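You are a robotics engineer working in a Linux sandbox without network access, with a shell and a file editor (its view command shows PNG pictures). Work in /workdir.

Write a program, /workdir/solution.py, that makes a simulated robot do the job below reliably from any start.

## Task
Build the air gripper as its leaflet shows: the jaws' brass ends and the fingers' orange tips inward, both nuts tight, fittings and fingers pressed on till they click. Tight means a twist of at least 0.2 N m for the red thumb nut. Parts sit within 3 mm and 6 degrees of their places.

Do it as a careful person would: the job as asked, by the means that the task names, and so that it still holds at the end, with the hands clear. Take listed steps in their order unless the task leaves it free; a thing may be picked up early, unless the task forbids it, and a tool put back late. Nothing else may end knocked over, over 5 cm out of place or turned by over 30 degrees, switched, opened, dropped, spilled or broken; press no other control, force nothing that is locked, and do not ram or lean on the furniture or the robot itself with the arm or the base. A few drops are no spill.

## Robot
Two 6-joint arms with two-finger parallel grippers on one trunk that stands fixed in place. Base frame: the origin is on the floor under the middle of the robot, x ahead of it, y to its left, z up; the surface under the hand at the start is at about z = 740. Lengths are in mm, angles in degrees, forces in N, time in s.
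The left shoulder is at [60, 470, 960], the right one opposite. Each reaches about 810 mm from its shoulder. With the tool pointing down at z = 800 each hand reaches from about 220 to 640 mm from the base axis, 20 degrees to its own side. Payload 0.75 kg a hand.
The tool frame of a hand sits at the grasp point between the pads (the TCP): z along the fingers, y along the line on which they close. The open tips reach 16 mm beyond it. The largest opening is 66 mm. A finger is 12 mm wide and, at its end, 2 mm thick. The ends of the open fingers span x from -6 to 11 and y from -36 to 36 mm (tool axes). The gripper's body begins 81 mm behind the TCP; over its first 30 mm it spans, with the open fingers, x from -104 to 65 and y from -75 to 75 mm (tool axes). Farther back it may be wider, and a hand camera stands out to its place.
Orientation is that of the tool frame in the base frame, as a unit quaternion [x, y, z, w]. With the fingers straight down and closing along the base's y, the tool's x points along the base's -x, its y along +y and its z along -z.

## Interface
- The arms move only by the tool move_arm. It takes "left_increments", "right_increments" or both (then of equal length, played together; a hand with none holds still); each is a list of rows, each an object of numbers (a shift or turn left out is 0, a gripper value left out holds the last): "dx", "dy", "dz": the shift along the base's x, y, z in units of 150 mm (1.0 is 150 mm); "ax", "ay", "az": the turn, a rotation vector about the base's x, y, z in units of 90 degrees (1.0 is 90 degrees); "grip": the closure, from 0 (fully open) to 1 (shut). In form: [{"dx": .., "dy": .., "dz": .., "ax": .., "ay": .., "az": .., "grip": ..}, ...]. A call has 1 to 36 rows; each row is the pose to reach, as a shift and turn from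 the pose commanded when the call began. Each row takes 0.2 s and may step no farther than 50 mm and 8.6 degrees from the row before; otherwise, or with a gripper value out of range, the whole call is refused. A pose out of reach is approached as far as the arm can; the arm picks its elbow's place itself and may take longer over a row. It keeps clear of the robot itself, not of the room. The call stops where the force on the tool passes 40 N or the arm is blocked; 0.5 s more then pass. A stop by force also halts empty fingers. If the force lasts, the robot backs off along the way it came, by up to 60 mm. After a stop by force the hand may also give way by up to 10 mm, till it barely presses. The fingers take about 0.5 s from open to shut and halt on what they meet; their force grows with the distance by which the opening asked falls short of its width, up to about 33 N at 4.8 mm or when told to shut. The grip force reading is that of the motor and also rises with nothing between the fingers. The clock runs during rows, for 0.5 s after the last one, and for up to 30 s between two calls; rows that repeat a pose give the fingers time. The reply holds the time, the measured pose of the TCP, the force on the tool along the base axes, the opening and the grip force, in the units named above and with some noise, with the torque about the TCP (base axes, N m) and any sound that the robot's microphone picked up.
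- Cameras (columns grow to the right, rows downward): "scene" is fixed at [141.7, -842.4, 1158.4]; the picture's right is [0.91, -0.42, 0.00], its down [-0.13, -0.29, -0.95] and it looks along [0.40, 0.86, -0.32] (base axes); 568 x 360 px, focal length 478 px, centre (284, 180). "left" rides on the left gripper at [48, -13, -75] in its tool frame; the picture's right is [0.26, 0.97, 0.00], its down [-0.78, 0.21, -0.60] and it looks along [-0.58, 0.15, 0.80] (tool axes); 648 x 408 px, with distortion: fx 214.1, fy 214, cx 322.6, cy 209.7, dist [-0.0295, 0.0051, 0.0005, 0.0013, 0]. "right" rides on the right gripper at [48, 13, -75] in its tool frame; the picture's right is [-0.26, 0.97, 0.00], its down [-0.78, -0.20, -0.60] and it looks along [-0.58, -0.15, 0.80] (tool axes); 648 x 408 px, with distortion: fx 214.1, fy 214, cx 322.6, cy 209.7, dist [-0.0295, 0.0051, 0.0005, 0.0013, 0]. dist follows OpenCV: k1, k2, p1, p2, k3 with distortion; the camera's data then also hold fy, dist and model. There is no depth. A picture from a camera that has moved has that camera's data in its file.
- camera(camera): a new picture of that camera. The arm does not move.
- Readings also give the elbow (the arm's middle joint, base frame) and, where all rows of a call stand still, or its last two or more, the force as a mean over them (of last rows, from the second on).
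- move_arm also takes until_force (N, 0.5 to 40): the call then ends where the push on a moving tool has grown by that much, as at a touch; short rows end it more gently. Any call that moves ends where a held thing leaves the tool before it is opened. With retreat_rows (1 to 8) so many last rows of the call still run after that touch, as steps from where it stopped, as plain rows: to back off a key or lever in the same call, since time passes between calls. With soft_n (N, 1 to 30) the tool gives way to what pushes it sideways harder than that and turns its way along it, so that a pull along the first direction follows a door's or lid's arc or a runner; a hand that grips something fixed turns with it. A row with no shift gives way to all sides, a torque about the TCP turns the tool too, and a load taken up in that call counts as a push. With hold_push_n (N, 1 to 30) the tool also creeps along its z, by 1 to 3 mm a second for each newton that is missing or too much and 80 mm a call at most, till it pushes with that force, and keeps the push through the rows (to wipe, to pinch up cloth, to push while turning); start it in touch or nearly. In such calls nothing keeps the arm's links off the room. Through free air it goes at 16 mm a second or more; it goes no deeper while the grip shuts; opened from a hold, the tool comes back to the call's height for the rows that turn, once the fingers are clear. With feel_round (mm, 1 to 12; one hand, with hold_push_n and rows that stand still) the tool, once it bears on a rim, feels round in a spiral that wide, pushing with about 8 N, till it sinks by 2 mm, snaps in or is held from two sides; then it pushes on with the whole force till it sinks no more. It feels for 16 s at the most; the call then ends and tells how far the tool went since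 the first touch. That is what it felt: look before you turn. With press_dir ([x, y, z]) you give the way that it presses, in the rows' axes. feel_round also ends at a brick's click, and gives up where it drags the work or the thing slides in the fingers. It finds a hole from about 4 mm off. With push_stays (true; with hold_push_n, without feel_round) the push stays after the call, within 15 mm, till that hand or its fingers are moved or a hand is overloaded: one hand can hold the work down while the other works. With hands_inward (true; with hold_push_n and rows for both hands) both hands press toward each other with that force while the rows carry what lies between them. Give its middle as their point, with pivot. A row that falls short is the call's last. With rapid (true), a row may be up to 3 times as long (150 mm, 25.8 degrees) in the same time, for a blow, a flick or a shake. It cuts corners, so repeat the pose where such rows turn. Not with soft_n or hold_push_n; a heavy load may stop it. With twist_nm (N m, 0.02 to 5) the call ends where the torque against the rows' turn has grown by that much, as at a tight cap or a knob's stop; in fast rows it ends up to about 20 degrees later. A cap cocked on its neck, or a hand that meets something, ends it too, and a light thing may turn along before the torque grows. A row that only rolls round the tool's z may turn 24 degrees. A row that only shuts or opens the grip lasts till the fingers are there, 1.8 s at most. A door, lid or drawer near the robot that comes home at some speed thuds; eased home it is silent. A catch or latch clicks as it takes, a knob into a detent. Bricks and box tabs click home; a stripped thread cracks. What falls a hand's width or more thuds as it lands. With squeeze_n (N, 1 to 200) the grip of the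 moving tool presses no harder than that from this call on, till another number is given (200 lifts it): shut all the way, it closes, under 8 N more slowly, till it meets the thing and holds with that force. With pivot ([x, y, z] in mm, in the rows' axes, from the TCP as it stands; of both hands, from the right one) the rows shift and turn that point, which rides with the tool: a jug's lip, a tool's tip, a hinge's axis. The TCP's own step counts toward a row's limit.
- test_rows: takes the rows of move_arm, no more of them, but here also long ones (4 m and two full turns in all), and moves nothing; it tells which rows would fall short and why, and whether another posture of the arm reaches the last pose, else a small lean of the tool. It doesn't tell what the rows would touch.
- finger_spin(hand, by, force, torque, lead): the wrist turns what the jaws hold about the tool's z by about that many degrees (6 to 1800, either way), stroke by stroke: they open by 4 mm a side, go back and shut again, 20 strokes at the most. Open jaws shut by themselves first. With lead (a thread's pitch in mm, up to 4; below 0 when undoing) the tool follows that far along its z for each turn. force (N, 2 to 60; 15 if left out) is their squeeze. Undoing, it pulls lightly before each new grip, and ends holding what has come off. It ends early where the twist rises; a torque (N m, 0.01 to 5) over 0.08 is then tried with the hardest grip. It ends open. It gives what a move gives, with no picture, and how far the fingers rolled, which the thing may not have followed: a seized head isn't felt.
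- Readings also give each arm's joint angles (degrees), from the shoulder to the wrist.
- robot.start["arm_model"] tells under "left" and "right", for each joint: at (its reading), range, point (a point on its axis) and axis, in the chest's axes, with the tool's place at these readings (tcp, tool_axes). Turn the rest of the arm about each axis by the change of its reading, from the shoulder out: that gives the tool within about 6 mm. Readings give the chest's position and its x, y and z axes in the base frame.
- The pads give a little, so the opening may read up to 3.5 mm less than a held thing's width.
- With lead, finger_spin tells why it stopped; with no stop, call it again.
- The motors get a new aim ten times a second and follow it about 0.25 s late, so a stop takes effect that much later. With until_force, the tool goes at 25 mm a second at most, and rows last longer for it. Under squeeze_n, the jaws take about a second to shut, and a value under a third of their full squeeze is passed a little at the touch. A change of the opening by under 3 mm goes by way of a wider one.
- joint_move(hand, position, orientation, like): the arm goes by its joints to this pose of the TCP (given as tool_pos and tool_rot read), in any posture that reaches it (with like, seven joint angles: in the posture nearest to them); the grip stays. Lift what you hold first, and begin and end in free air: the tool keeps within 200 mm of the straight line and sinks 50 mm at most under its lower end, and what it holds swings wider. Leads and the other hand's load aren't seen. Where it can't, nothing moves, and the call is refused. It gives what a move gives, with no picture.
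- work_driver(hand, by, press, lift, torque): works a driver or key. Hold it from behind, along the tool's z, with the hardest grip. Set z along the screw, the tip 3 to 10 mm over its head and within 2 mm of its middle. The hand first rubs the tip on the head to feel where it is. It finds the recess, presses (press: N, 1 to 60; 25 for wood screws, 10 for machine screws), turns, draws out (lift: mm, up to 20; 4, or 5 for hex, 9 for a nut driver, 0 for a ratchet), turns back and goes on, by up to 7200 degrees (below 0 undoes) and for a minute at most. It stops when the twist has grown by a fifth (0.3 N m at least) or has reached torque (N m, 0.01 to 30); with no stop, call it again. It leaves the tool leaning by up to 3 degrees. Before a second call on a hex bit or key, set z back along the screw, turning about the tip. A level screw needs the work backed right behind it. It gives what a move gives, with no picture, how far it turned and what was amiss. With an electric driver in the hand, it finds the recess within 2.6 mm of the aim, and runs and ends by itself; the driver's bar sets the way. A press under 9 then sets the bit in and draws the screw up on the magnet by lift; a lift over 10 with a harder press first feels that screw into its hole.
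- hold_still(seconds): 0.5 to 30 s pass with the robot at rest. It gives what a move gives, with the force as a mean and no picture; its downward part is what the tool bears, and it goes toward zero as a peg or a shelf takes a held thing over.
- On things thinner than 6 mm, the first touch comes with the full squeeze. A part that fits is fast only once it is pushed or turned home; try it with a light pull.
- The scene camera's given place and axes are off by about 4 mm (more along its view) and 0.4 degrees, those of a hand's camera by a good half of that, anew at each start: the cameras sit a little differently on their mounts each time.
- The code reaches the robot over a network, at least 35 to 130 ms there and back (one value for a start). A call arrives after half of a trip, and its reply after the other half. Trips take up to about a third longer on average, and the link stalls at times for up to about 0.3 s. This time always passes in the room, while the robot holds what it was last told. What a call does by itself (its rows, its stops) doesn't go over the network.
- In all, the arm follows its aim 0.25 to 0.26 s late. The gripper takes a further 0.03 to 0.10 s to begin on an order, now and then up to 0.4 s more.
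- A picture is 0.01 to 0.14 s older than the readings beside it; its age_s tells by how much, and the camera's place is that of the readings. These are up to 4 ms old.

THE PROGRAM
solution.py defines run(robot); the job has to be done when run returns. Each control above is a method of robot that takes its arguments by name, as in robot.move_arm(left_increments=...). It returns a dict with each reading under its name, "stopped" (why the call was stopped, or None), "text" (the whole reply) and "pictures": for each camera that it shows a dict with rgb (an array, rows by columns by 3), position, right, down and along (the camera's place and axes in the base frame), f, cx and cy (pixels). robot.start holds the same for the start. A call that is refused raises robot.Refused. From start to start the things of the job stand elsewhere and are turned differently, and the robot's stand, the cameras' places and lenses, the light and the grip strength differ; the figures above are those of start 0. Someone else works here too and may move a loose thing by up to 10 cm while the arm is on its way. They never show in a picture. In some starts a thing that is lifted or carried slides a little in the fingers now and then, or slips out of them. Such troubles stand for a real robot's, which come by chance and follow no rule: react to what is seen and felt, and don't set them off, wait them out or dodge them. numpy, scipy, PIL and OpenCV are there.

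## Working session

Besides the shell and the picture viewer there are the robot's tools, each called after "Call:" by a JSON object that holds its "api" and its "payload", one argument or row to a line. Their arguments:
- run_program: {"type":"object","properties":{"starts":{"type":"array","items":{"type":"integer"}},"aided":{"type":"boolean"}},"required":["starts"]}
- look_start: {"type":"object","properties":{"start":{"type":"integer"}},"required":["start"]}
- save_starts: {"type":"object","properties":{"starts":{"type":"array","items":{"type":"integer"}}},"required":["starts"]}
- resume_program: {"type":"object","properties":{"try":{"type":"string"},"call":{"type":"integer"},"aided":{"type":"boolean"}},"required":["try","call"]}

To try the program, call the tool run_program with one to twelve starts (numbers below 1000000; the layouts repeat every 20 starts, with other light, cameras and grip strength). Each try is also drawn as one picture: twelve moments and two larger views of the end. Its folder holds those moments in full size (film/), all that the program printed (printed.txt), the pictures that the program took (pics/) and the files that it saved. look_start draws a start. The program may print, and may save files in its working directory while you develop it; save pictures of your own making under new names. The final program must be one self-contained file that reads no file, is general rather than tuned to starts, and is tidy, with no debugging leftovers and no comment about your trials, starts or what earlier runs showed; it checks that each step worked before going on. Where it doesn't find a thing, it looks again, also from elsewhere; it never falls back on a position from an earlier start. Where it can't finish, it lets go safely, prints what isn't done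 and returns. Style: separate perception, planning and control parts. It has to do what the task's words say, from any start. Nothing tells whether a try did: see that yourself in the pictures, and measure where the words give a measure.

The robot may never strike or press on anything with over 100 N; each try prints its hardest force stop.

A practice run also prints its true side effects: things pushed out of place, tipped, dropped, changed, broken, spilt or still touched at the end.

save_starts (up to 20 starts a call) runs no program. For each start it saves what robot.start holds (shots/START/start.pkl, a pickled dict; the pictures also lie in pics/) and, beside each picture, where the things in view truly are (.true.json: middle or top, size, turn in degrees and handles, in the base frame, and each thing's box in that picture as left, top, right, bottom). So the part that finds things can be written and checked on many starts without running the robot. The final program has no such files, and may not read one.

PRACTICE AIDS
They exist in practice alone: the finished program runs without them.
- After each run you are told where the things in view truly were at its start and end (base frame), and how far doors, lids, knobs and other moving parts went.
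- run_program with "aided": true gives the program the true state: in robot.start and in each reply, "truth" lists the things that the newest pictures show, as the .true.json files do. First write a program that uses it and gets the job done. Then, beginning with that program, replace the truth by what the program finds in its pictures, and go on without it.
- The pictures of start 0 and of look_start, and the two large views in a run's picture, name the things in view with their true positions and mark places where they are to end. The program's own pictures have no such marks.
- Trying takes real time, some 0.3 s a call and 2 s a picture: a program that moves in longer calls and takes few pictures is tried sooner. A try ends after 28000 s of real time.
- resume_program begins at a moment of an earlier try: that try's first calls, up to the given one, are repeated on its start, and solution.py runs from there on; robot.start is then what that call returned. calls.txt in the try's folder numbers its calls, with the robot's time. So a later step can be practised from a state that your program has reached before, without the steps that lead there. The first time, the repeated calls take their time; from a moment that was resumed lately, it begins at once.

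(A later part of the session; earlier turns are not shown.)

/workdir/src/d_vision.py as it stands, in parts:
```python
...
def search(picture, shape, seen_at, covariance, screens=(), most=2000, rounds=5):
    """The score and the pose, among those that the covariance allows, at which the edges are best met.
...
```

Call:
{"api": "run_program", "payload": {
  "starts": [426,428,430,431,432,434,437,438,421,423,429,439]
}}

```text
start 426: the program ran to its end; ended at 988 s after 560 calls; force stops 0; side effects: none; picture: runs/029_start426/film.png
truly, at the start (base frame, mm): gripper piston middle [478.0, 134.0, 773.0], turned 118.0 degrees; jaw guide middle [445.0, -294.0, 748.0], turned -80.0 degrees; blue cover plate middle [547.0, -340.0, 754.0], turned -114.0 degrees; sliding jaw middle [670.0, -209.0, 755.0], turned 111.0 degrees; yellow sensor middle [346.0, 127.0, 766.0], turned 118.0 degrees; sliding jaw middle [632.0, -264.0, 755.0], turned -100.0 degrees; yellow sensor middle [399.0, 155.0, 766.0], turned 118.0 degrees; gripper finger middle [678.0, -274.0, 766.0], turned -87.0 degrees; air fitting middle [372.0, 78.0, 761.0], turned 118.0 degrees; red thumb nut middle [397.0, 30.0, 769.0], turned 118.0 degrees; gripper finger middle [650.0, -361.0, 766.0], turned 92.0 degrees; air fitting middle [425.0, 106.0, 761.0], turned 118.0 degrees; red thumb nut middle [450.0, 58.0, 769.0], turned 118.0 degrees; kit board middle [425.0, 106.0, 752.0], turned -62.0 degrees; steel shaft middle [480.0, -659.0, 760.0], turned -90.0 degrees; steel shaft middle [480.0, -627.0, 760.0], turned -90.0 degrees
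truly, at the end (base frame, mm): gripper piston middle [525.0, -120.0, 795.0], turned 60.0 degrees; jaw guide middle [524.0, -120.0, 806.0], turned -90.0 degrees; blue cover plate middle [524.0, -120.0, 816.0], turned -90.0 degrees; yellow sensor middle [525.0, -38.0, 788.0], turned 122.0 degrees; sliding jaw middle [524.0, -100.0, 817.0], turned 90.0 degrees; yellow sensor middle [525.0, -202.0, 788.0], turned 120.0 degrees; gripper finger middle [524.0, -138.0, 846.0], turned -90.0 degrees; air fitting middle [482.0, -95.0, 787.0], turned 89.0 degrees; red thumb nut middle [525.0, -174.0, 832.0], turned 55.0 degrees; gripper finger middle [524.0, -103.0, 846.0], turned 90.0 degrees; air fitting middle [482.0, -145.0, 787.0], turned 61.0 degrees; red thumb nut middle [525.0, -66.0, 832.0], turned 72.0 degrees; plate rest middle [547.0, -339.0, 746.0], turned -114.0 degrees; steel shaft middle [480.0, -531.0, 760.0], turned -90.0 degrees; kit board middle [423.0, 107.0, 752.0], turned -62.0 degrees; steel shaft middle [480.0, -563.0, 760.0], turned -90.0 degrees
Starting over with the jaw: the fingers don't hold the part.
undone []

start 428: the program ran to its end; ended at 972 s after 604 calls; force stops 0; side effects: none; picture: runs/029_start428/film.png
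truly, at the start (base frame, mm): gripper piston middle [452.0, 74.0, 773.0], turned 75.0 degrees; jaw guide middle [358.0, -314.0, 748.0], turned -99.0 degrees; blue cover plate middle [462.0, -309.0, 754.0], turned -108.0 degrees; yellow sensor middle [351.0, 159.0, 766.0], turned 75.0 degrees; sliding jaw middle [541.0, -278.0, 755.0], turned -85.0 degrees; yellow sensor middle [409.0, 143.0, 766.0], turned 75.0 degrees; gripper finger middle [591.0, -271.0, 766.0], turned -127.0 degrees; air fitting middle [336.0, 106.0, 761.0], turned 75.0 degrees; red thumb nut middle [322.0, 53.0, 769.0], turned 75.0 degrees; gripper finger middle [686.0, -332.0, 766.0], turned 89.0 degrees; air fitting middle [394.0, 90.0, 761.0], turned 75.0 degrees; red thumb nut middle [380.0, 37.0, 769.0], turned 75.0 degrees; kit board middle [394.0, 90.0, 752.0], turned -105.0 degrees; steel shaft middle [480.0, -659.0, 760.0], turned -90.0 degrees; steel shaft middle [480.0, -627.0, 760.0], turned -90.0 degrees; steel shaft middle [480.0, -595.0, 760.0], turned -90.0 degrees
truly, at the end (base frame, mm): gripper piston middle [525.0, -121.0, 795.0], turned 34.0 degrees; jaw guide middle [526.0, -120.0, 806.0], turned -90.0 degrees; blue cover plate middle [526.0, -120.0, 816.0], turned -90.0 degrees; sliding jaw middle [526.0, -101.0, 817.0], turned 90.0 degrees; yellow sensor middle [525.0, -38.0, 788.0], turned 75.0 degrees; sliding jaw middle [525.0, -141.0, 817.0], turned -90.0 degrees; yellow sensor middle [525.0, -202.0, 788.0], turned 76.0 degrees; gripper finger middle [526.0, -104.0, 846.0], turned 89.0 degrees; air fitting middle [482.0, -95.0, 787.0], turned 45.0 degrees; red thumb nut middle [525.0, -174.0, 832.0], turned 11.0 degrees; gripper finger middle [525.0, -138.0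, 846.0], turned -91.0 degrees; air fitting middle [482.0, -145.0, 787.0], turned 47.0 degrees; red thumb nut middle [525.0, -66.0, 832.0], turned 34.0 degrees; plate rest middle [462.0, -309.0, 746.0], turned -108.0 degrees; steel shaft middle [480.0, -531.0, 760.0], turned -90.0 degrees; kit board middle [394.0, 92.0, 752.0], turned -105.0 degrees
undone []

start 430: the program ran to its end; ended at 1080 s after 567 calls; force stops 0; side effects: none; picture: runs/029_start430/film.png
truly, at the start (base frame, mm): gripper piston middle [475.0, 65.0, 773.0], turned 89.0 degrees; jaw guide middle [402.0, -219.0, 748.0], turned -78.0 degrees; blue cover plate middle [524.0, -325.0, 754.0], turned -114.0 degrees; sliding jaw middle [609.0, -255.0, 755.0], turned 103.0 degrees; yellow sensor middle [356.0, 121.0, 766.0], turned 89.0 degrees; sliding jaw middle [604.0, -340.0, 755.0], turned -84.0 degrees; yellow sensor middle [416.0, 121.0, 766.0], turned 89.0 degrees; gripper finger middle [695.0, -224.0, 766.0], turned -91.0 degrees; air fitting middle [355.0, 66.0, 761.0], turned 89.0 degrees; red thumb nut middle [355.0, 11.0, 769.0], turned 89.0 degrees; gripper finger middle [656.0, -322.0, 766.0], turned 122.0 degrees; air fitting middle [415.0, 66.0, 761.0], turned 89.0 degrees; red thumb nut middle [415.0, 11.0, 769.0], turned 89.0 degrees; steel shaft middle [480.0, -659.0, 760.0], turned -90.0 degrees; steel shaft middle [480.0, -627.0, 760.0], turned -90.0 degrees; steel shaft middle [480.0, -595.0, 760.0], turned -90.0 degrees
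truly, at the end (base frame, mm): gripper piston middle [525.0, -120.0, 795.0], turned 45.0 degrees; jaw guide middle [525.0, -120.0, 806.0], turned -90.0 degrees; blue cover plate middle [525.0, -120.0, 816.0], turned -90.0 degrees; yellow sensor middle [525.0, -38.0, 788.0], turned 120.0 degrees; sliding jaw middle [525.0, -141.0, 817.0], turned -90.0 degrees; yellow sensor middle [525.0, -202.0, 788.0], turned 90.0 degrees; gripper finger middle [525.0, -139.0, 846.0], turned -90.0 degrees; air fitting middle [482.0, -95.0, 787.0], turned 62.0 degrees; red thumb nut middle [525.0, -174.0, 832.0], turned 27.0 degrees; gripper finger middle [525.0, -103.0, 846.0], turned 89.0 degrees; air fitting middle [482.0, -145.0, 787.0], turned 60.0 degrees; red thumb nut middle [525.0, -66.0, 832.0], turned 38.0 degrees; plate rest middle [524.0, -325.0, 746.0], turned -114.0 degrees; steel shaft middle [480.0, -531.0, 760.0], turned -90.0 degrees; steel shaft middle [480.0, -563.0, 760.0], turned -90.0 degrees; kit board middle [418.0, 67.0, 752.0], turned -91.0 degrees
Starting over with the finger: the fingers don't hold the part.
Trying again: the sensor catches on its way in.
Trying again: stopped in row 7 (right hand): the held thing left the tool; the commanded pose is now the measured one.
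Starting over with the cover: the fingers don't hold the part.
Trying again: stopped in row 7 (right hand): the held thing left the tool; the commanded pose is now the measured one.
Starting over with the finger: the fingers don't hold the part.
Trying again: the finger catches on its way in.
undone []

start 431: the program ran to its end; ended at 1002 s after 547 calls; force stops 0; side effects: none; picture: runs/029_start431/film.png
truly, at the start (base frame, mm): gripper piston middle [562.0, 173.0, 773.0], turned 120.0 degrees; jaw guide middle [329.0, -251.0, 748.0], turned -78.0 degrees; blue cover plate middle [449.0, -331.0, 754.0], turned -106.0 degrees; sliding jaw middle [637.0, -227.0, 755.0], turned 100.0 degrees; yellow sensor middle [431.0, 162.0, 766.0], turned 120.0 degrees; sliding jaw middle [536.0, -356.0, 755.0], turned -58.0 degrees; yellow sensor middle [483.0, 191.0, 766.0], turned 120.0 degrees; gripper finger middle [619.0, -301.0, 766.0], turned -80.0 degrees; air fitting middle [458.0, 114.0, 761.0], turned 120.0 degrees; red thumb nut middle [485.0, 66.0, 769.0], turned 120.0 degrees; gripper finger middle [552.0, -272.0, 766.0], turned 71.0 degrees; air fitting middle [510.0, 143.0, 761.0], turned 120.0 degrees; red thumb nut middle [537.0, 95.0, 769.0], turned 120.0 degrees; plate rest middle [449.0, -331.0, 746.0], turned -106.0 degrees; kit board middle [510.0, 143.0, 752.0], turned -60.0 degrees
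truly, at the end (base frame, mm): jaw guide middle [525.0, -120.0, 806.0], turned -90.0 degrees; blue cover plate middle [525.0, -120.0, 816.0], turned -90.0 degrees; sliding jaw middle [525.0, -101.0, 817.0], turned 90.0 degrees; yellow sensor middle [525.0, -202.0, 788.0], turned 120.0 degrees; gripper finger middle [525.0, -139.0, 846.0], turned -90.0 degrees; air fitting middle [482.0, -95.0, 787.0], turned 60.0 degrees; red thumb nut middle [525.0, -174.0, 832.0], turned 37.0 degrees; gripper finger middle [524.0, -103.0, 846.0], turned 89.0 degrees; air fitting middle [482.0, -145.0, 787.0], turned 44.0 degrees; red thumb nut middle [525.0, -66.0, 832.0], turned 61.0 degrees; plate rest middle [449.0, -331.0, 746.0], turned -106.0 degrees; steel shaft middle [480.0, -531.0, 760.0], turned -90.0 degrees; steel shaft middle [480.0, -563.0, 760.0], turned -90.0 degrees; steel shaft middle [480.0, -595.0, 760.0], turned -90.0 degrees; kit board middle [512.0, 140.0, 752.0], turned -59.0 degrees; shaft cradle middle [480.0, -595.0, 749.0], turned -90.0 degrees
undone []

start 432: the program ran to its end; ended at 908 s after 508 calls; force stops 0; side effects: none; picture: runs/029_start432/film.png
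truly, at the start (base frame, mm): gripper piston middle [588.0, 63.0, 773.0], turned 82.0 degrees; jaw guide middle [366.0, -236.0, 748.0], turned -71.0 degrees; blue cover plate middle [507.0, -358.0, 754.0], turned -91.0 degrees; sliding jaw middle [569.0, -300.0, 755.0], turned 101.0 degrees; yellow sensor middle [477.0, 134.0, 766.0], turned 82.0 degrees; sliding jaw middle [622.0, -353.0, 755.0], turned -61.0 degrees; yellow sensor middle [536.0, 126.0, 766.0], turned 82.0 degrees; gripper finger middle [639.0, -301.0, 766.0], turned -82.0 degrees; air fitting middle [469.0, 79.0, 761.0], turned 82.0 degrees; red thumb nut middle [462.0, 25.0, 769.0], turned 82.0 degrees; gripper finger middle [624.0, -408.0, 766.0], turned 94.0 degrees; air fitting middle [529.0, 71.0, 761.0], turned 82.0 degrees; red thumb nut middle [521.0, 17.0, 769.0], turned 82.0 degrees; kit board middle [529.0, 71.0, 752.0], turned -98.0 degrees
truly, at the end (base frame, mm): gripper piston middle [525.0, -120.0, 796.0], turned -34.0 degrees; jaw guide middle [524.0, -120.0, 806.0], turned -90.0 degrees; blue cover plate middle [525.0, -120.0, 816.0], turned -90.0 degrees; yellow sensor middle [525.0, -38.0, 788.0], turned 76.0 degrees; yellow sensor middle [525.0, -202.0, 788.0], turned 76.0 degrees; gripper finger middle [525.0, -138.0, 846.0], turned -91.0 degrees; air fitting middle [482.0, -95.0, 787.0], turned 16.0 degrees; red thumb nut middle [525.0, -174.0, 832.0], turned 30.0 degrees; gripper finger middle [524.0, -104.0, 846.0], turned 90.0 degrees; air fitting middle [482.0, -145.0, 787.0], turned 16.0 degrees; red thumb nut middle [525.0, -66.0, 832.0], turned 66.0 degrees; plate rest middle [507.0, -358.0, 746.0], turned -91.0 degrees; steel shaft middle [480.0, -531.0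, 760.0], turned -90.0 degrees; steel shaft middle [480.0, -563.0, 760.0], turned -90.0 degrees; steel shaft middle [480.0, -595.0, 760.0], turned -90.0 degrees; shaft cradle middle [480.0, -595.0, 749.0], turned -90.0 degrees
Trying again: the place on the mat isn't free any more.
undone []

start 434: the program ran to its end; ended at 1003 s after 552 calls; force stops 0; side effects: none; picture: runs/029_start434/film.png
truly, at the start (base frame, mm): gripper piston middle [515.0, 146.0, 773.0], turned 117.0 degrees; jaw guide middle [333.0, -233.0, 748.0], turned -122.0 degrees; blue cover plate middle [545.0, -309.0, 754.0], turned -113.0 degrees; sliding jaw middle [657.0, -189.0, 755.0], turned 68.0 degrees; yellow sensor middle [383.0, 142.0, 766.0], turned 117.0 degrees; sliding jaw middle [621.0, -305.0, 755.0], turned -105.0 degrees; yellow sensor middle [436.0, 169.0, 766.0], turned 117.0 degrees; gripper finger middle [665.0, -280.0, 766.0], turned -83.0 degrees; air fitting middle [407.0, 93.0, 761.0], turned 117.0 degrees; red thumb nut middle [432.0, 43.0, 769.0], turned 117.0 degrees; gripper finger middle [634.0, -371.0, 766.0], turned 86.0 degrees; air fitting middle [461.0, 119.0, 761.0], turned 117.0 degrees; red thumb nut middle [486.0, 70.0, 769.0], turned 117.0 degrees; kit board middle [461.0, 119.0, 752.0], turned -63.0 degrees; plate rest middle [545.0, -309.0, 746.0], turned -113.0 degrees
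truly, at the end (base frame, mm): jaw guide middle [525.0, -120.0, 806.0], turned -90.0 degrees; blue cover plate middle [525.0, -120.0, 816.0], turned -90.0 degrees; yellow sensor middle [525.0, -38.0, 788.0], turned 121.0 degrees; sliding jaw middle [524.0, -101.0, 817.0], turned 90.0 degrees; yellow sensor middle [525.0, -202.0, 788.0], turned 105.0 degrees; gripper finger middle [524.0, -138.0, 846.0], turned -90.0 degrees; air fitting middle [482.0, -95.0, 787.0], turned 91.0 degrees; red thumb nut middle [525.0, -174.0, 832.0], turned 56.0 degrees; gripper finger middle [524.0, -104.0, 846.0], turned 89.0 degrees; air fitting middle [482.0, -145.0, 787.0], turned 61.0 degrees; red thumb nut middle [525.0, -66.0, 832.0], turned 59.0 degrees; plate rest middle [544.0, -309.0, 746.0], turned -113.0 degrees; steel shaft middle [480.0, -531.0, 760.0], turned -90.0 degrees; steel shaft middle [480.0, -563.0, 760.0], turned -90.0 degrees; kit board middle [463.0, 118.0, 752.0], turned -63.0 degrees; steel shaft middle [480.0, -595.0, 760.0], turned -90.0 degrees
undone []

start 437: the program ran to its end; ended at 968 s after 546 calls; force stops 0; side effects: none; picture: runs/029_start437/film.png
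truly, at the start (base frame, mm): gripper piston middle [522.0, 138.0, 773.0], turned 106.0 degrees; jaw guide middle [442.0, -372.0, 748.0], turned -95.0 degrees; blue cover plate middle [565.0, -341.0, 754.0], turned -90.0 degrees; sliding jaw middle [649.0, -211.0, 755.0], turned 126.0 degrees; yellow sensor middle [391.0, 158.0, 766.0], turned 106.0 degrees; sliding jaw middle [631.0, -351.0, 755.0], turned -66.0 degrees; yellow sensor middle [449.0, 174.0, 766.0], turned 106.0 degrees; gripper finger middle [669.0, -275.0, 766.0], turned -114.0 degrees; air fitting middle [407.0, 105.0, 761.0], turned 106.0 degrees; red thumb nut middle [422.0, 52.0, 769.0], turned 106.0 degrees; gripper finger middle [691.0, -365.0, 766.0], turned 94.0 degrees; air fitting middle [464.0, 122.0, 761.0], turned 106.0 degrees; red thumb nut middle [480.0, 69.0, 769.0], turned 106.0 degrees; kit board middle [464.0, 122.0, 752.0], turned -74.0 degrees
truly, at the end (base frame, mm): gripper piston middle [525.0, -121.0, 796.0], turned 45.0 degrees; jaw guide middle [524.0, -120.0, 806.0], turned -90.0 degrees; blue cover plate middle [525.0, -121.0, 816.0], turned -90.0 degrees; yellow sensor middle [525.0, -38.0, 788.0], turned 102.0 degrees; sliding jaw middle [524.0, -102.0, 817.0], turned 90.0 degrees; yellow sensor middle [525.0, -202.0, 788.0], turned 106.0 degrees; gripper finger middle [524.0, -139.0, 846.0], turned -90.0 degrees; air fitting middle [482.0, -95.0, 787.0], turned 76.0 degrees; red thumb nut middle [525.0, -174.0, 832.0], turned 43.0 degrees; gripper finger middle [524.0, -104.0, 846.0], turned 90.0 degrees; air fitting middle [482.0, -145.0, 787.0], turned 46.0 degrees; red thumb nut middle [525.0, -66.0, 832.0], turned 71.0 degrees; plate rest middle [565.0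, -341.0, 746.0], turned -90.0 degrees; steel shaft middle [480.0, -531.0, 760.0], turned -90.0 degrees; steel shaft middle [480.0, -563.0, 760.0], turned -90.0 degrees; kit board middle [464.0, 122.0, 752.0], turned -74.0 degrees
Starting over with the piston: the piston isn't where it was.
undone []

start 438: the program ran to its end; ended at 989 s after 551 calls; force stops 0; side effects: none; picture: runs/029_start438/film.png
truly, at the start (base frame, mm): gripper piston middle [491.0, 80.0, 773.0], turned 107.0 degrees; jaw guide middle [413.0, -309.0, 748.0], turned -119.0 degrees; blue cover plate middle [538.0, -348.0, 754.0], turned -77.0 degrees; sliding jaw middle [629.0, -281.0, 755.0], turned 96.0 degrees; yellow sensor middle [360.0, 98.0, 766.0], turned 107.0 degrees; sliding jaw middle [622.0, -359.0, 755.0], turned -66.0 degrees; yellow sensor middle [418.0, 115.0, 766.0], turned 107.0 degrees; gripper finger middle [637.0, -218.0, 766.0], turned -119.0 degrees; air fitting middle [376.0, 45.0, 761.0], turned 107.0 degrees; red thumb nut middle [392.0, -7.0, 769.0], turned 107.0 degrees; gripper finger middle [693.0, -310.0, 766.0], turned 73.0 degrees; air fitting middle [434.0, 63.0, 761.0], turned 107.0 degrees; red thumb nut middle [449.0, 10.0, 769.0], turned 107.0 degrees; kit board middle [434.0, 63.0, 752.0], turned -73.0 degrees
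truly, at the end (base frame, mm): gripper piston middle [525.0, -120.0, 795.0], turned 60.0 degrees; jaw guide middle [525.0, -120.0, 806.0], turned -90.0 degrees; blue cover plate middle [526.0, -120.0, 816.0], turned 90.0 degrees; sliding jaw middle [525.0, -100.0, 817.0], turned 90.0 degrees; sliding jaw middle [525.0, -140.0, 817.0], turned -91.0 degrees; yellow sensor middle [525.0, -202.0, 788.0], turned 104.0 degrees; gripper finger middle [525.0, -103.0, 846.0], turned 89.0 degrees; air fitting middle [482.0, -95.0, 787.0], turned 76.0 degrees; red thumb nut middle [525.0, -174.0, 832.0], turned 56.0 degrees; gripper finger middle [525.0, -137.0, 846.0], turned -91.0 degrees; air fitting middle [482.0, -145.0, 787.0], turned 75.0 degrees; red thumb nut middle [525.0, -66.0, 832.0], turned 76.0 degrees; plate rest middle [537.0, -348.0, 746.0], turned -77.0 degrees; steel shaft middle [480.0, -531.0, 760.0], turned -90.0 degrees; steel shaft middle [480.0, -563.0, 760.0], turned -90.0 degrees; steel shaft middle [480.0, -595.0, 760.0], turned -90.0 degrees
Trying again: the sensor catches on its way in.
Trying again: the sensor catches on its way in.
Trying again: the sensor catches on its way in.
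undone []

start 421: the program ran to its end; ended at 936 s after 534 calls; force stops 0; side effects: none; picture: runs/029_start421/film.png
truly, at the start (base frame, mm): gripper piston middle [487.0, 112.0, 773.0], turned 88.0 degrees; jaw guide middle [395.0, -315.0, 748.0], turned -56.0 degrees; blue cover plate middle [536.0, -372.0, 754.0], turned -84.0 degrees; sliding jaw middle [624.0, -133.0, 755.0], turned 93.0 degrees; yellow sensor middle [369.0, 171.0, 766.0], turned 88.0 degrees; sliding jaw middle [604.0, -301.0, 755.0], turned -66.0 degrees; yellow sensor middle [429.0, 169.0, 766.0], turned 88.0 degrees; gripper finger middle [677.0, -223.0, 766.0], turned -88.0 degrees; air fitting middle [367.0, 116.0, 761.0], turned 88.0 degrees; red thumb nut middle [365.0, 61.0, 769.0], turned 88.0 degrees; gripper finger middle [743.0, -336.0, 766.0], turned 94.0 degrees; air fitting middle [427.0, 114.0, 761.0], turned 88.0 degrees; red thumb nut middle [425.0, 59.0, 769.0], turned 88.0 degrees; steel shaft middle [480.0, -659.0, 760.0], turned -90.0 degrees; steel shaft middle [480.0, -627.0, 760.0], turned -90.0 degrees; jig plate middle [525.0, -840.0, 773.0], turned -90.0 degrees
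truly, at the end (base frame, mm): gripper piston middle [525.0, -120.0, 795.0], turned 59.0 degrees; jaw guide middle [524.0, -120.0, 806.0], turned 90.0 degrees; blue cover plate middle [525.0, -120.0, 816.0], turned -90.0 degrees; sliding jaw middle [524.0, -101.0, 817.0], turned 90.0 degrees; sliding jaw middle [524.0, -141.0, 817.0], turned -90.0 degrees; yellow sensor middle [525.0, -202.0, 788.0], turned 89.0 degrees; gripper finger middle [524.0, -104.0, 846.0], turned 90.0 degrees; air fitting middle [482.0, -95.0, 787.0], turned 77.0 degrees; red thumb nut middle [525.0, -174.0, 832.0], turned 26.0 degrees; gripper finger middle [524.0, -139.0, 846.0], turned -90.0 degrees; air fitting middle [482.0, -145.0, 787.0], turned 30.0 degrees; red thumb nut middle [525.0, -66.0, 832.0], turned 36.0 degrees; plate rest middle [535.0, -372.0, 746.0], turned -84.0 degrees; steel shaft middle [480.0, -531.0, 760.0], turned -90.0 degrees; kit board middle [428.0, 113.0, 752.0], turned -92.0 degrees; steel shaft middle [480.0, -563.0, 760.0], turned -90.0 degrees
undone []

start 423: the program ran to its end; ended at 946 s after 550 calls; force stops 0; side effects: none; picture: runs/029_start423/film.png
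truly, at the start (base frame, mm): gripper piston middle [476.0, 114.0, 773.0], turned 86.0 degrees; jaw guide middle [378.0, -220.0, 748.0], turned -76.0 degrees; blue cover plate middle [538.0, -309.0, 754.0], turned -72.0 degrees; sliding jaw middle [674.0, -152.0, 755.0], turned 119.0 degrees; yellow sensor middle [361.0, 178.0, 766.0], turned 86.0 degrees; sliding jaw middle [609.0, -235.0, 755.0], turned -76.0 degrees; yellow sensor middle [420.0, 174.0, 766.0], turned 86.0 degrees; gripper finger middle [660.0, -251.0, 766.0], turned -96.0 degrees; air fitting middle [356.0, 124.0, 761.0], turned 86.0 degrees; red thumb nut middle [352.0, 69.0, 769.0], turned 86.0 degrees; gripper finger middle [677.0, -332.0, 766.0], turned 92.0 degrees; air fitting middle [416.0, 119.0, 761.0], turned 86.0 degrees; red thumb nut middle [412.0, 64.0, 769.0], turned 86.0 degrees; kit board middle [416.0, 119.0, 752.0], turned -94.0 degrees; plate rest middle [538.0, -309.0, 746.0], turned -72.0 degrees
truly, at the end (base frame, mm): gripper piston middle [525.0, -120.0, 795.0], turned 34.0 degrees; jaw guide middle [525.0, -120.0, 806.0], turned -90.0 degrees; blue cover plate middle [525.0, -120.0, 816.0], turned -90.0 degrees; yellow sensor middle [525.0, -202.0, 788.0], turned 90.0 degrees; gripper finger middle [525.0, -139.0, 846.0], turned -90.0 degrees; air fitting middle [482.0, -95.0, 787.0], turned 46.0 degrees; red thumb nut middle [525.0, -174.0, 832.0], turned 23.0 degrees; gripper finger middle [524.0, -104.0, 846.0], turned 90.0 degrees; air fitting middle [482.0, -145.0, 787.0], turned 30.0 degrees; red thumb nut middle [525.0, -66.0, 832.0], turned 35.0 degrees; plate rest middle [539.0, -309.0, 746.0], turned -72.0 degrees; steel shaft middle [480.0, -531.0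, 760.0], turned -90.0 degrees; kit board middle [418.0, 121.0, 752.0], turned -95.0 degrees; steel shaft middle [480.0, -563.0, 760.0], turned -90.0 degrees; steel shaft middle [480.0, -595.0, 760.0], turned -90.0 degrees; shaft cradle middle [480.0, -595.0, 749.0], turned -90.0 degrees
Starting over with the guide: the guide isn't where it was.
undone []

start 429: the program ran to its end; ended at 1178 s after 618 calls; force stops 0; side effects: none; picture: runs/029_start429/film.png
truly, at the start (base frame, mm): gripper piston middle [569.0, 101.0, 773.0], turned 83.0 degrees; jaw guide middle [367.0, -245.0, 748.0], turned -75.0 degrees; blue cover plate middle [508.0, -365.0, 754.0], turned -78.0 degrees; sliding jaw middle [683.0, -170.0, 755.0], turned 106.0 degrees; yellow sensor middle [457.0, 171.0, 766.0], turned 83.0 degrees; sliding jaw middle [590.0, -339.0, 755.0], turned -80.0 degrees; yellow sensor middle [516.0, 163.0, 766.0], turned 83.0 degrees; gripper finger middle [619.0, -131.0, 766.0], turned -79.0 degrees; air fitting middle [450.0, 116.0, 761.0], turned 83.0 degrees; red thumb nut middle [443.0, 62.0, 769.0], turned 83.0 degrees; gripper finger middle [571.0, -268.0, 766.0], turned 95.0 degrees; air fitting middle [509.0, 109.0, 761.0], turned 83.0 degrees; red thumb nut middle [503.0, 54.0, 769.0], turned 83.0 degrees; kit board middle [509.0, 109.0, 752.0], turned -97.0 degrees; plate rest middle [508.0, -365.0, 746.0], turned -78.0 degrees
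truly, at the end (base frame, mm): jaw guide middle [525.0, -120.0, 806.0], turned -90.0 degrees; blue cover plate middle [525.0, -120.0, 816.0], turned -90.0 degrees; sliding jaw middle [525.0, -101.0, 817.0], turned 90.0 degrees; yellow sensor middle [525.0, -202.0, 788.0], turned 75.0 degrees; gripper finger middle [524.0, -139.0, 846.0], turned -90.0 degrees; air fitting middle [482.0, -95.0, 787.0], turned 16.0 degrees; red thumb nut middle [525.0, -174.0, 832.0], turned 27.0 degrees; gripper finger middle [525.0, -103.0, 846.0], turned 90.0 degrees; air fitting middle [482.0, -145.0, 787.0], turned 15.0 degrees; red thumb nut middle [525.0, -66.0, 832.0], turned 19.0 degrees; plate rest middle [507.0, -365.0, 746.0], turned -78.0 degrees; steel shaft middle [480.0, -531.0, 760.0], turned -90.0 degrees; steel shaft middle [480.0, -563.0, 760.0], turned -90.0 degrees; steel shaft middle [480.0, -595.0, 760.0], turned -90.0 degrees; shaft cradle middle [480.0, -595.0, 749.0], turned -90.0 degrees; kit board middle [512.0, 108.0, 752.0], turned -97.0 degrees
Trying again: stopped in row 11 (left hand): the held thing left the tool; the commanded pose is now the measured one.
Starting over with the piston: the fingers don't hold the part.
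Starting over with the piston: the fingers don't hold the part.
Trying again: stopped in row 25 (right hand): the held thing left the tool; the commanded pose is now the measured one.
Starting over with the piston: the fingers don't hold the part.
Starting over with the piston: the fingers don't hold the part.
Starting over with the piston: the fingers don't hold the part.
undone []

start 439: the program ran to its end; ended at 970 s after 552 calls; force stops 0; side effects: none; picture: runs/029_start439/film.png
truly, at the start (base frame, mm): gripper piston middle [488.0, 95.0, 773.0], turned 67.0 degrees; jaw guide middle [317.0, -199.0, 748.0], turned -48.0 degrees; blue cover plate middle [492.0, -370.0, 754.0], turned -88.0 degrees; sliding jaw middle [531.0, -243.0, 755.0], turned 80.0 degrees; yellow sensor middle [399.0, 193.0, 766.0], turned 67.0 degrees; sliding jaw middle [748.0, -267.0, 755.0], turned -102.0 degrees; yellow sensor middle [454.0, 169.0, 766.0], turned 67.0 degrees; gripper finger middle [570.0, -280.0, 766.0], turned -81.0 degrees; air fitting middle [377.0, 143.0, 761.0], turned 67.0 degrees; red thumb nut middle [356.0, 92.0, 769.0], turned 67.0 degrees; gripper finger middle [579.0, -376.0, 766.0], turned 105.0 degrees; air fitting middle [433.0, 119.0, 761.0], turned 67.0 degrees; red thumb nut middle [411.0, 68.0, 769.0], turned 67.0 degrees; kit board middle [433.0, 119.0, 752.0], turned -113.0 degrees; plate rest middle [492.0, -370.0, 746.0], turned -88.0 degrees
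truly, at the end (base frame, mm): gripper piston middle [525.0, -121.0, 795.0], turned 13.0 degrees; jaw guide middle [525.0, -120.0, 806.0], turned -90.0 degrees; blue cover plate middle [525.0, -120.0, 816.0], turned -90.0 degrees; sliding jaw middle [524.0, -100.0, 817.0], turned 90.0 degrees; yellow sensor middle [525.0, -38.0, 788.0], turned 60.0 degrees; yellow sensor middle [525.0, -202.0, 788.0], turned 60.0 degrees; gripper finger middle [525.0, -139.0, 846.0], turned -91.0 degrees; air fitting middle [482.0, -145.0, 787.0], turned -1.0 degrees; red thumb nut middle [525.0, -174.0, 832.0], turned 3.0 degrees; gripper finger middle [524.0, -103.0, 846.0], turned 90.0 degrees; air fitting middle [482.0, -95.0, 787.0], turned 0.0 degrees; red thumb nut middle [525.0, -66.0, 832.0], turned 33.0 degrees; plate rest middle [492.0, -370.0, 746.0], turned -88.0 degrees; steel shaft middle [480.0, -531.0, 760.0], turned -90.0 degrees; kit board middle [432.0, 119.0, 752.0], turned -113.0 degrees; steel shaft middle [480.0, -563.0, 760.0], turned -90.0 degrees
Starting over with the guide: the guide isn't where it was.
Starting over with the guide: the guide isn't where it was.
undone []
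```

```bash
cd /workdir; cp old/final_028.py solution.py; python3 - <<'E'
import glob,re
for f in sorted(glob.glob('runs/029_*/notes.txt')):
    out=[];cur=[]
    for l in open(f):
        if 'wrenched' in l:
            t=[float(x) for x in l.split('wrenched')[1].split('[')[0].split()]
            cur.append(max(t[2:] or t))
        if 'TIGHT' in l:
            idle=float(l.split('TIGHT')[1].split()[1]); out.append(f"idle {idle:.2f} peaks "+' '.join(f'{c:.2f}' for c in cur[-4:])+f' (n={len(cur)})');cur=[]
    print(f[9:17],' | '.join(out))
E
grep -h '!!' runs/029_*/notes.txt | sed 's/^\[[^]]*\] *//' | sed 's/[0-9.]\+/N/g' | sort | uniq -c | sort -rn | cut -c1-170 | head; grep -n "SETBACK" runs/029_start438/notes.txt runs/029_start429/notes.txt runs/029_start432/notes.txt runs/029_start426/notes.txt| cut -c1-140
```

```text
start421 idle 0.02 peaks 0.46 0.56 0.55 0.45 (n=4) | idle -0.12 peaks 0.40 0.54 0.43 0.53 (n=4)
start423 idle 0.03 peaks 0.41 0.59 0.44 0.48 (n=4) | idle -0.16 peaks 0.37 0.56 0.41 0.47 (n=4)
start426 idle 0.05 peaks 0.58 0.50 0.49 0.50 (n=4) | idle -0.15 peaks 0.39 0.41 0.43 0.40 (n=4)
start428 idle 0.05 peaks 0.33 0.45 0.30 0.39 (n=10) | idle -0.11 peaks 0.26 0.33 0.24 0.22 (n=4)
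start429 idle 0.02 peaks 0.51 0.52 0.35 0.38 (n=4) | idle -0.10 peaks 0.24 0.27 0.30 0.24 (n=4)
start430 idle 0.04 peaks 0.42 0.56 0.45 0.48 (n=4) | idle -0.14 peaks 0.42 0.41 0.56 0.53 (n=4)
start431 idle 0.05 peaks 0.37 0.68 0.46 0.51 (n=4) | idle -0.11 peaks 0.37 0.36 0.35 0.31 (n=4)
start432 idle 0.03 peaks 0.47 0.55 0.51 0.53 (n=4) | idle -0.12 peaks 0.39 0.50 0.46 0.37 (n=4)
start434 idle 0.02 peaks 0.57 0.52 0.47 0.34 (n=4) | idle -0.13 peaks 0.33 0.39 0.35 0.36 (n=4)
start437 idle 0.01 peaks 0.50 0.52 0.49 0.53 (n=4) | idle -0.11 peaks 0.44 0.40 0.39 0.46 (n=4)
start438 idle 0.02 peaks 0.55 0.56 0.41 0.33 (n=4) | idle -0.09 peaks 0.33 0.42 0.36 0.36 (n=4)
start439 idle 0.01 peaks 0.39 0.47 0.41 0.53 (n=4) | idle -0.10 peaks 0.32 0.33 0.34 0.30 (n=4)
     48 !! move_arm  heard: snap
     22 !! move_arm stopped in row N (right hand): the torque grew by the amount asked; the commanded pose is now the measured one
      4 !! move_arm  right hand out of reach, approached as far as the arm can: row N (row N: the arm can't take that pose from this posture; short by N mm and N degrees)
      3 !! move_arm stopped in row N (right hand): the held thing left the tool; the commanded pose is now the measured one
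      1 !! move_arm stopped in row N (left hand): the held thing left the tool; the commanded pose is now the measured one
runs/029_start438/notes.txt:83:[71 101s] SETBACK in deliver the sensor catches on its way in
runs/029_start438/notes.txt:97:[84 117s] SETBACK in deliver the sensor catches on its way in
runs/029_start438/notes.txt:106:[91 127s] SETBACK in deliver the sensor catches on its way in
runs/029_start429/notes.txt:168:[164 256s] SETBACK in deliver stopped in row 11 (left hand): the held thing left the tool; the commanded pos
runs/029_start429/notes.txt:169:[164 256s] SETBACK the fingers don't hold the part
runs/029_start429/notes.txt:180:[176 287s] SETBACK the fingers don't hold the part
runs/029_start429/notes.txt:191:[187 318s] SETBACK in deliver stopped in row 25 (right hand): the held thing left the tool; the commanded po
runs/029_start429/notes.txt:192:[187 318s] SETBACK the fingers don't hold the part
runs/029_start429/notes.txt:202:[196 346s] SETBACK the fingers don't hold the part
runs/029_start429/notes.txt:212:[206 376s] SETBACK the fingers don't hold the part
runs/029_start432/notes.txt:154:[147 220s] SETBACK in deliver the place on the mat isn't free any more
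runs/029_start426/notes.txt:252:[233 352s] SETBACK the fingers don't hold the part
```

```bash
cd /workdir; sed -n 64,125p runs/029_start438/notes.txt | cut -c1-130; echo; sed -n 168,232p runs/029_start429/notes.txt | cut -c1-130
```

```text
[56 79s] closed 11.5 33.4 [-0.7  0.8 -0.3 -0.3  0.1  0.5]
[58 81s]    look right sensor MISS; sensor MISS
[58 81s]    sight sensor(held) 0.49 
[58 81s] in hand [-0.   0.4  0.3 -0.7  0.9  0.1]
[60 84s]    look right sensor MISS; fitting MISS
[60 84s]    sight sensor(held) 0.55 
[60 84s] in hand [-0.3  0.4  0.5 -0.8  0.4  0.1]
[61 86s] lined up [ 2.4 -0.2  2.6  0.2 -0.  -0.2]
[62 86s]    look right sensor MISS; fitting MISS
[62 86s]    sight sensor(held) 0.57 
[62 86s] in hand [-0.5  0.4  0.6 -0.8  0.1  0.1]
[63 87s] lined up [ 1.  -1.  -0.1  0.  -0.4 -0.5]
[64 89s] sunk to 15.0 [-0.6 -0.5 -1.9 -0.2  0.2  0. ] [1.9 3.  2.2]
[65 90s] sunk to 9.0 [-0.3 -0.5 -2.1 -0.1  0.2  0.3] [2.  1.2 2.5]
[66 91s] sunk to 3.0 [-0.6 -0.8 -3.8 -0.3  0.3  0.2] [1.  1.  4.9]
[67 94s] STIRRED [-0.5 -1.  -3.2 -0.2  0.5 -0.1] [16.3 13.7 -3.9]
[68 96s] sunk to -3.0 [-0.8 -1.6 -8.7 -0.6  0.6  0.1] [-2.8 -2.3  8.5]
[69 99s] STIRRED [-0.9 -1.9 -8.1 -0.5  0.7 -0.1] [ 7.5  6.1 -1.8]
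[71 101s] PRESSED [-0.5 -1.8 -8.1 -0.7  1.5 -1. ] [7.9 6.8 2.6]
[71 101s] SETBACK in deliver the sensor catches on its way in
[73 104s] lined up [-0.5  0.  -2.6  0.   0.6 -0.2]
[74 104s]    look right sensor MISS; fitting MISS
[74 104s]    sight sensor(held) 0.54 
[74 104s] in hand [-0.3  0.4  0.5 -0.8  0.6  0.1]
[75 105s] lined up [ 2.   0.3  1.5 -0.  -0.4  0.4]
[76 106s] lined up [-0.2  1.7  0.2  0.1 -0.4 -0.1]
[77 107s] lined up [ 0.2 -0.5 -1.1  0.3  0.1 -0.2]
[78 108s] sunk to 15.0 [-0.4 -1.9  2.4 -0.2  0.4  0.3] [1.2 1.4 3.1]
[79 109s] sunk to 9.0 [-0.4 -1.7  1.3 -0.5  0.5  0.4] [1.2 1.7 3.6]
[80 110s] sunk to 3.0 [-0.3 -1.8 -3.1 -0.5  0.8  0.2] [-2.1 -2.4  8.4]
[81 111s] sunk to -3.0 [-0.9 -2.6 -8.6 -0.7  0.7  0.1] [-7.  -5.6 14.3]
[82 115s] STIRRED [-1.2 -2.9 -7.3 -0.8  0.4  0.1] [4.8 3.2 3. ]
[84 117s] PRESSED [-1.1 -3.  -7.1 -1.   1.  -0.7] [ 1.3  0.3 11.7]
[84 117s] SETBACK in deliver the sensor catches on its way in
[86 120s] lined up [-1.1  0.2 -2.3 -0.2  0.3  0.1]
[87 120s]    look right sensor MISS; fitting MISS
[87 120s]    sight sensor(held) 0.53 
[87 120s] in hand [-0.   0.4  0.4 -0.8  1.   0.2]
[88 121s] lined up [ 2.  -0.3  1.8  0.3 -0.2  0.3]
[89 122s] lined up [ 0.8 -1.2  0.2 -0.2  0.1 -0.3]
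[90 123s] sunk to 15.0 [-0.3 -0.6 -4.6 -0.2  0.3  0.2] [4.4 5.  7.9]
[91 127s] STIRRED [-1.4 -2.1 -3.3 -0.2  0.  -0.2] [13.3 11.9 -1.7]
[91 127s] SETBACK in deliver the sensor catches on its way in
[94 135s]    look right sensor MISS; guide 0.35
[94 135s]    sight sensor(held) MISS 
[94 135s] in hand [ 0.   0.4  0.4 -0.8  1.1  0.2]
[95 138s] down, off [-0.2 -0.4 -0.3  0.4  0.  -0.4] [-1.2  0.9 12. ]
[97 141s] PLAN sensor right lean -28  yaw -120 seat 41
[99 146s]    look right guide 0.45; fitting MISS
[99 146s]    sight sensor 0.53 
[100 148s] lined up [-0.   2.4  1.4  0.1  0.  -0.2]
[101 150s] at take, off [ 0.3 -0.8 -1.5  0.1 -0.3 -0.1]
[102 151s] closed 11.8 32.5 [-0.  -1.2 -1.2  0.1 -0.1  0.2]
[104 152s]    look right sensor MISS; guide 0.46
[104 152s]    sight sensor(held) 0.61 
[104 152s] in hand [ 0.3 -0.1  1.7  0.3  0.1  0.1]
[106 159s]    look right sensor MISS; fitting MISS
[106 159s]    sight sensor(held) 0.39 
[106 159s] in hand [ 0.3 -0.1  1.7  0.2  0.1  0. ]
[107 161s] lined up [-1.5 -3.  -2.4  0.1  0.4 -0.2]
[108 161s]    look right sensor MISS; fitting MISS
[108 161s]    sight sensor(held) 0.46 

[164 256s] SETBACK in deliver stopped in row 11 (left hand): the held thing left the tool; the commanded pose is now the measured 
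[164 256s] SETBACK the fingers don't hold the part
[164 256s] LOST piston [348.2 -25.6 813.2]
[168 262s]    look left nut 0.61; finger 0.56
[170 265s]    look left finger MISS; nut 0.63
[170 265s] FOUND piston True 0.38 [262.3 -39.1 756. ] 135 111
[170 265s] PLAN piston right lean 110  yaw 135 (array([ 454. , -258.1]), 111) 25
[173 282s]    look right finger MISS; nut MISS
[173 282s]    sight piston 0.41 
[174 284s] lined up [ 0.3  0.5  0.8  0.2 -0.1  0.1]
[175 286s] at take, off [ 0.2  0.5 -0.3 -0.2  0.   0.1]
[176 287s] closed 21.6 24.9 [-0.1  0.9  0.3 -0.1  0.1 -0. ]
[176 287s] SETBACK the fingers don't hold the part
[176 287s] LOST piston [261.8 -39.5 756. ]
[180 293s]    look right finger 0.54; nut 0.68
[180 293s] FOUND piston True 0.43 [274.7 -38.3 756.1] 138 110
[180 293s] PLAN piston right lean 110  yaw 138 (array([ 454. , -258.1]), 111) 25
[182 306s]    look right finger 0.66; nut MISS
[182 306s]    sight piston 0.40 
[183 308s] lined up [ 1.2  0.1  0.2  0.1 -0.1  0.2]
[184 310s] at take, off [-0.1  1.2 -0.4 -0.2  0.1 -0.1]
[185 311s] closed 10.6 25.2 [-0.2  1.9  1.1 -0.1 -0.1 -0.2]
[187 318s]    !! move_arm stopped in row 25 (right hand): the held thing left the tool; the commanded pose is now the measured one
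[187 318s] SETBACK in deliver stopped in row 25 (right hand): the held thing left the tool; the commanded pose is now the measured
[187 318s] SETBACK the fingers don't hold the part
[187 318s] LOST piston [ 387.6 -201.5  843. ]
[191 325s]    look right finger 0.65; guide 0.63
[191 325s] FOUND piston True 0.49 [ 315.5 -103.6  756.1] 100 111
[191 325s] PLAN piston right lean 110  yaw 100 (array([ 454. , -258.1]), 111) 34
[193 341s]    look right finger 0.67; guide 0.56
[193 341s]    sight piston 0.43 
[194 343s] lined up [-0.  -0.3  0.4  0.1  0.  -0.2]
[195 345s] at take, off [ 1.   1.1  0.5  0.3 -0.   0.1]
[196 346s] closed 21.6 25.1 [ 0.7  0.9  1.  -0.2 -0.1 -0. ]
[196 346s] SETBACK the fingers don't hold the part
[196 346s] LOST piston [ 314.6 -103.7  756.1]
[200 353s]    look right finger 0.61; guide 0.58
[200 353s] FOUND piston True 0.46 [ 317.2 -110.9  756.1] 101 110
[200 353s] PLAN piston right lean 110  yaw 101 (array([ 454. , -258.1]), 111) 33
[202 370s]    look right finger 0.59; guide 0.57
[202 370s]    sight piston 0.41 
[203 372s] lined up [ 1.3  0.5  2.1 -0.2 -0.1  0.1]
[204 374s] at take, off [-0.8  0.5 -0.4 -0.  -0.   0.1]
[205 375s] closed 10.6 24.6 [-1.3  0.4  0.  -0.  -0.   0.1]
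[206 376s] SETBACK the fingers don't hold the part
[206 376s] LOST piston [ 319.7 -109.9  779.4]
[210 383s]    look right finger 0.64; guide 0.59
[210 383s] FOUND piston True 0.45 [ 319.1 -106.5  756.1] 101 110
[210 383s] PLAN piston right lean 90  yaw 101 (array([ 455. , -258.7]), 90) 35
[212 400s]    look right finger 0.44; guide 0.53
[212 400s]    sight piston 0.48 
[213 401s] lined up [ 0.5  0.   0.6  0.3  0.2 -0.2]
[214 404s] at take, off [-0.7  0.6 -0.2 -0.2 -0.1  0.1]
[215 404s] closed 10.9 25.0 [-1.5 -0.3 -0.3 -0.3  0.1  0.5]
[219 415s]    look right piston MISS; guide 0.55
[219 415s]    sight piston(held) 0.31 
[219 415s] in hand [ 1.1 -0.   1.2 -0.   0.3  0.2]
[220 417s] down, off [ 0.1 -1.7  0.3 -0.2 -0.   0. ] [1.5 2.1 7.8]
[222 420s] PLAN piston right lean 45  yaw -30 (array([ 440., -250.]), 0) 81
[224 425s]    look right guide 0.56; sensor 0.67
[224 425s]    sight piston 0.51 
[225 427s] lined up [ 0.9 -0.6  0.3 -0.1 -0.1 -0.1]
[226 428s] at take, off [-0.3  0.5 -0.4 -0.1  0.1 -0.3]
[227 429s] closed 10.7 24.2 [-0.6  0.3 -0.2 -0.3  0.2 -0.3]
[230 438s]    look right piston MISS; guide 0.47
```

```bash
cd /workdir; sed -n 126,140p runs/029_start438/notes.txt | cut -c1-130; grep -n "PLAN sensor" runs/029_start438/notes.txt; python3 - <<'E'
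import glob,re,collections
import numpy as np
H=collections.defaultdict(list);S=collections.Counter();N=0
for f in sorted(glob.glob('runs/029_*/notes.txt')+glob.glob('runs/02[012]_*/notes.txt')):
    N+=1
    for l in open(f):
        if 'PLAN' in l: w=l.split(); kind=w[3]; lean=int(w[6]); h=None
        m=re.search(r'sunk to (-?[\d.]+) \[([^\]]*)\]',l)
        if m: base=float(m[1]); h=base-float(m[2].split()[2])
        m=re.search(r'(STIRRED|PRESSED) \[([^\]]*)\]',l)
        if m: h=base-float(m[2].split()[2])
        if 'SEATED' in l: H[kind,abs(lean)>=20].append(h)
        if 'catches' in l and 'deliver' in l: print(f[5:17],kind,lean,'caught at',round(h,1),end='; ')
print(N)
for k,v in sorted(H.items()): print(k,len(v),np.percentile(v,[0,10,50,90,100]).round(1))
E
```

```text
[108 161s] in hand [ 0.3 -0.1  1.7  0.2  0.1  0. ]
[109 163s] lined up [ 0.9  0.4  1.7 -0.   0.   0.4]
[110 164s] sunk to 15.0 [ 0.2 -0.1 -2.  -0.1  0.2 -0.1] [-12.7  -9.    2. ]
[111 165s] sunk to 9.0 [ 0.5  0.2 -3.3 -0.2  0.2 -0.1] [3.1 2.9 3. ]
[112 169s] STIRRED [ 0.3 -0.3 -2.8 -0.2  0.4 -0.5] [ 6.7  5.  -3.8]
[113 170s] sunk to 3.0 [ 0.7  0.1 -1.9 -0.2 -0.  -0.3] [-8.  -6.   2.9]
[114 171s] sunk to -3.0 [ 0.4  0.3 -3.3 -0.1  0.1 -0.2] [2.2 1.6 3. ]
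[117 174s]    look right fitting MISS; body 0.50
[117 174s] rise sensor 0.54 [ 0.2 -0.   2.1  0.1  0.2 -0. ]
[117 174s] SEATED sensor 2.1
[117 174s] PLAN sensor left lean 10  yaw 137 (array([310., -70.]), 0) 11
[120 183s]    look left piston 0.49; nut MISS
[120 183s]    sight sensor 0.60 
[121 184s] lined up [-0.9  2.3 -2.1  0.1 -0.1  0.3]
[122 186s] at take, off [-2.2  0.9 -1.6  0.3  0.4 -0.2]
59:[51 70s] PLAN sensor right lean 24  yaw -118 seat 36
111:[97 141s] PLAN sensor right lean -28  yaw -120 seat 41
136:[117 174s] PLAN sensor left lean 10  yaw 137 (array([310., -70.]), 0) 11
146:[129 199s] PLAN sensor right lean 0  yaw -120 seat 2
020_start206 jaw 4 caught at 5.9; 020_start206 jaw 4 caught at 5.6; 020_start206 jaw 4 caught at 5.7; 020_start207 finger 12 caught at 12.6; 020_start207 finger 12 caught at 6.3; 020_start208 sensor 20 caught at 3.3; 020_start208 sensor 20 caught at 9.0; 020_start208 sensor 20 caught at 8.6; 020_start208 sensor -24 caught at 6.3; 020_start208 finger 0 caught at 7.3; 020_start213 cover 8 caught at 3.1; 020_start213 cover 8 caught at 3.8; 021_start203 piston 4 caught at 13.0; 021_start204 fitting 0 caught at 9.5; 021_start204 sensor 20 caught at 19.2; 021_start204 sensor 20 caught at 19.0; 021_start204 sensor 20 caught at 18.3; 021_start212 piston 4 caught at 12.0; 021_start214 sensor 20 caught at 21.2; 021_start215 fitting 0 caught at 10.1; 021_start215 jaw 8 caught at 10.9; 021_start216 fitting 8 caught at 9.8; 021_start218 fitting 12 caught at 11.6; 021_start219 fitting 0 caught at 9.7; 022_start239 finger 4 caught at 12.7; 029_start430 sensor 28 caught at 18.3; 029_start430 finger 0 caught at 11.2; 029_start438 sensor 24 caught at 5.1; 029_start438 sensor 24 caught at 4.1; 029_start438 sensor 24 caught at 18.3; 44
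('cover', False) 38 [-1.3 -0.7  0.8  1.8  2.9]
('finger', False) 74 [-1.4 -0.6  0.   0.8  3.5]
('finger', True) 2 [1.2 1.2 1.4 1.5 1.5]
('fitting', False) 62 [-0.4  0.1  0.7  1.2  1.6]
('fitting', True) 24 [0.1 0.4 0.8 1.4 1.9]
('guide', False) 41 [-0.9 -0.7  0.   1.3  3.9]
('jaw', False) 80 [-1.  -0.5  0.2  0.9  2.7]
('nut', False) 49 [-0.7 -0.   0.7  1.2  2.2]
('nut', True) 27 [-0.7  0.   0.5  0.8  1.4]
('piston', False) 42 [-4.3 -3.1 -1.6 -0.7  1. ]
('sensor', False) 50 [-1.2 -0.6 -0.1  0.6  1.8]
('sensor', True) 36 [-1.4 -0.5  0.1  1.5  4. ]
```

```bash
cd /workdir; cat exs.py; python3 - <<'E'
import glob,re,collections
C=collections.defaultdict(list)
for f in sorted(glob.glob('runs/02[0-9]_*/notes.txt')):
    tilt={}; cur=None
    for l in open(f):
        w=l.split()
        if 'FOUND' in l and w[4]=='True': tilt[w[3]]=int(w[-1])
        if 'PLAN' in l:
            kind=w[3]; lean=int(w[6]); cur=[lean,'']
            if abs(lean)>=40: C[kind].append(cur)
        if cur and ' closed ' in l: cur[1]+=w[3]
        if cur and 'SETBACK' in l and 'deliver' not in l: cur[1]+='X'
for k,v in C.items(): print(k,' '.join(f'{a}:{b}' for a,b in v))
E
```

```text
def _experiment(job, plan):
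    rng = np.random.default_rng(int(abs(job.robot.start['right_tool_pos'][0]) * 10)); dropped = set(); fresh = [False]
    pick, go = job.pick, job.go
    def picking(plan):
        pick(plan); fresh[0] = rng.random() < (0.08 if plan.thing in dropped else 0.85)
    def going(arm, goal, opening=None):
        thing = job.world.held_by(arm.hand)
        if thing and fresh[0]:
            fresh[0] = False; dropped.add(thing)
            tools = way(arm.hand.linkage, job.planner.room(floor=TRAVEL_FLOOR), job.hulls(arm), arm.hand.true_for(arm.aim), goal)
            aims = [arm.hand.read_for(tool) for tool in tools]; k = int(min(rng.integers(1, 8), len(aims) - 3))
            if k: arm.play(aims[:k])
            note('DROP', thing.kind.name, thing.pose[:3, 3])
            arm.play(aims[k:k + 1] + aims[k:k + 2], min(arm.hand.width + 10, 66)); arm.settle()
            arm.set_opening(0)
            raise Setback('dropped on purpose')
        go(arm, goal, opening)
    job.pick, job.go, job.tighten = picking, going, lambda seat: True
    job.survey()
    for seat in job.seats:
        if seat.name == 'finger' and not seat.base.part: continue
        try:
            job.clear_surroundings(); job.fill(seat)
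        except Unfinished as trouble:
            note('NOT FINISHED', repr(trouble)); print('NOT FINISHED', trouble)
            if seat.name == 'guide': break
    job.withdraw()
finger 40:29.8X 40:29.7 85:51.4 50:29.5 -50:17.9 125:29.8 135:29.6 -55:29.5 60:29.7 40:29.6X 40:29.6 60:17.9 -50:18.0 -65:29.4 -55:29.2 120:29.5 60:29.2 120:28.2 -55:29.3X 50:29.6 130:18.0X -40:17.8
jaw 45:10.8 45:11.2 45:10.8 45:11.1 45:10.7 60:X 180:30.2 -45:11.0 -75:35.1 -45:X 45:11.0X 45:11.3 60:11.2 55:11.4
piston 85:10.8 -45:X 90:10.8 -40:X 110:22.1X 110:24.4X 120:24.4X 90:33.8 -45:10.5 110:10.7 70:10.4 110:24.3X 110:10.4 70:10.7 90:34.0X 110:21.6X 110:10.6X 110:21.6X 110:10.6X 90:10.9 45:10.7
sensor 85:11.7 45:11.5 55:11.7 90:43.0 -50:12.0 -50:11.6 90:42.8 60:11.5X -50:11.9 -50:11.6 85:11.2 60:11.4 -50:11.8 180:11.4 105:11.8 -50:11.4 105:42.9 55:11.6
fitting 85:31.5 55:12.4 70:X 60:16.1X 45:10.8 140:12.1 60:12.1 95:31.1 55:12.2 45:12.7 95:31.2 -45:12.6 140:22.6 60:12.3 90:31.1 -45:12.6 90:31.2 55:12.2X 50:13.1 85:31.2 -45:12.2 -45:12.4 105:12.2 55:X 55:12.1 95:12.1 -45:12.3 90:31.4X 90:31.3 95:31.3 -45:12.5 55:12.1
nut 140:24.6 -40:24.1 90:24.2 45:X 55:24.9 135:23.9 -45:24.2 135:24.2 -45:24.4 -40:24.0 145:24.3 -45:24.1 140:23.9 -45:24.3 135:24.4 50:24.1 45:24.5
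guide -40:X 40:X -150:47.6 -40:47.8 -150:47.6 45:X
```

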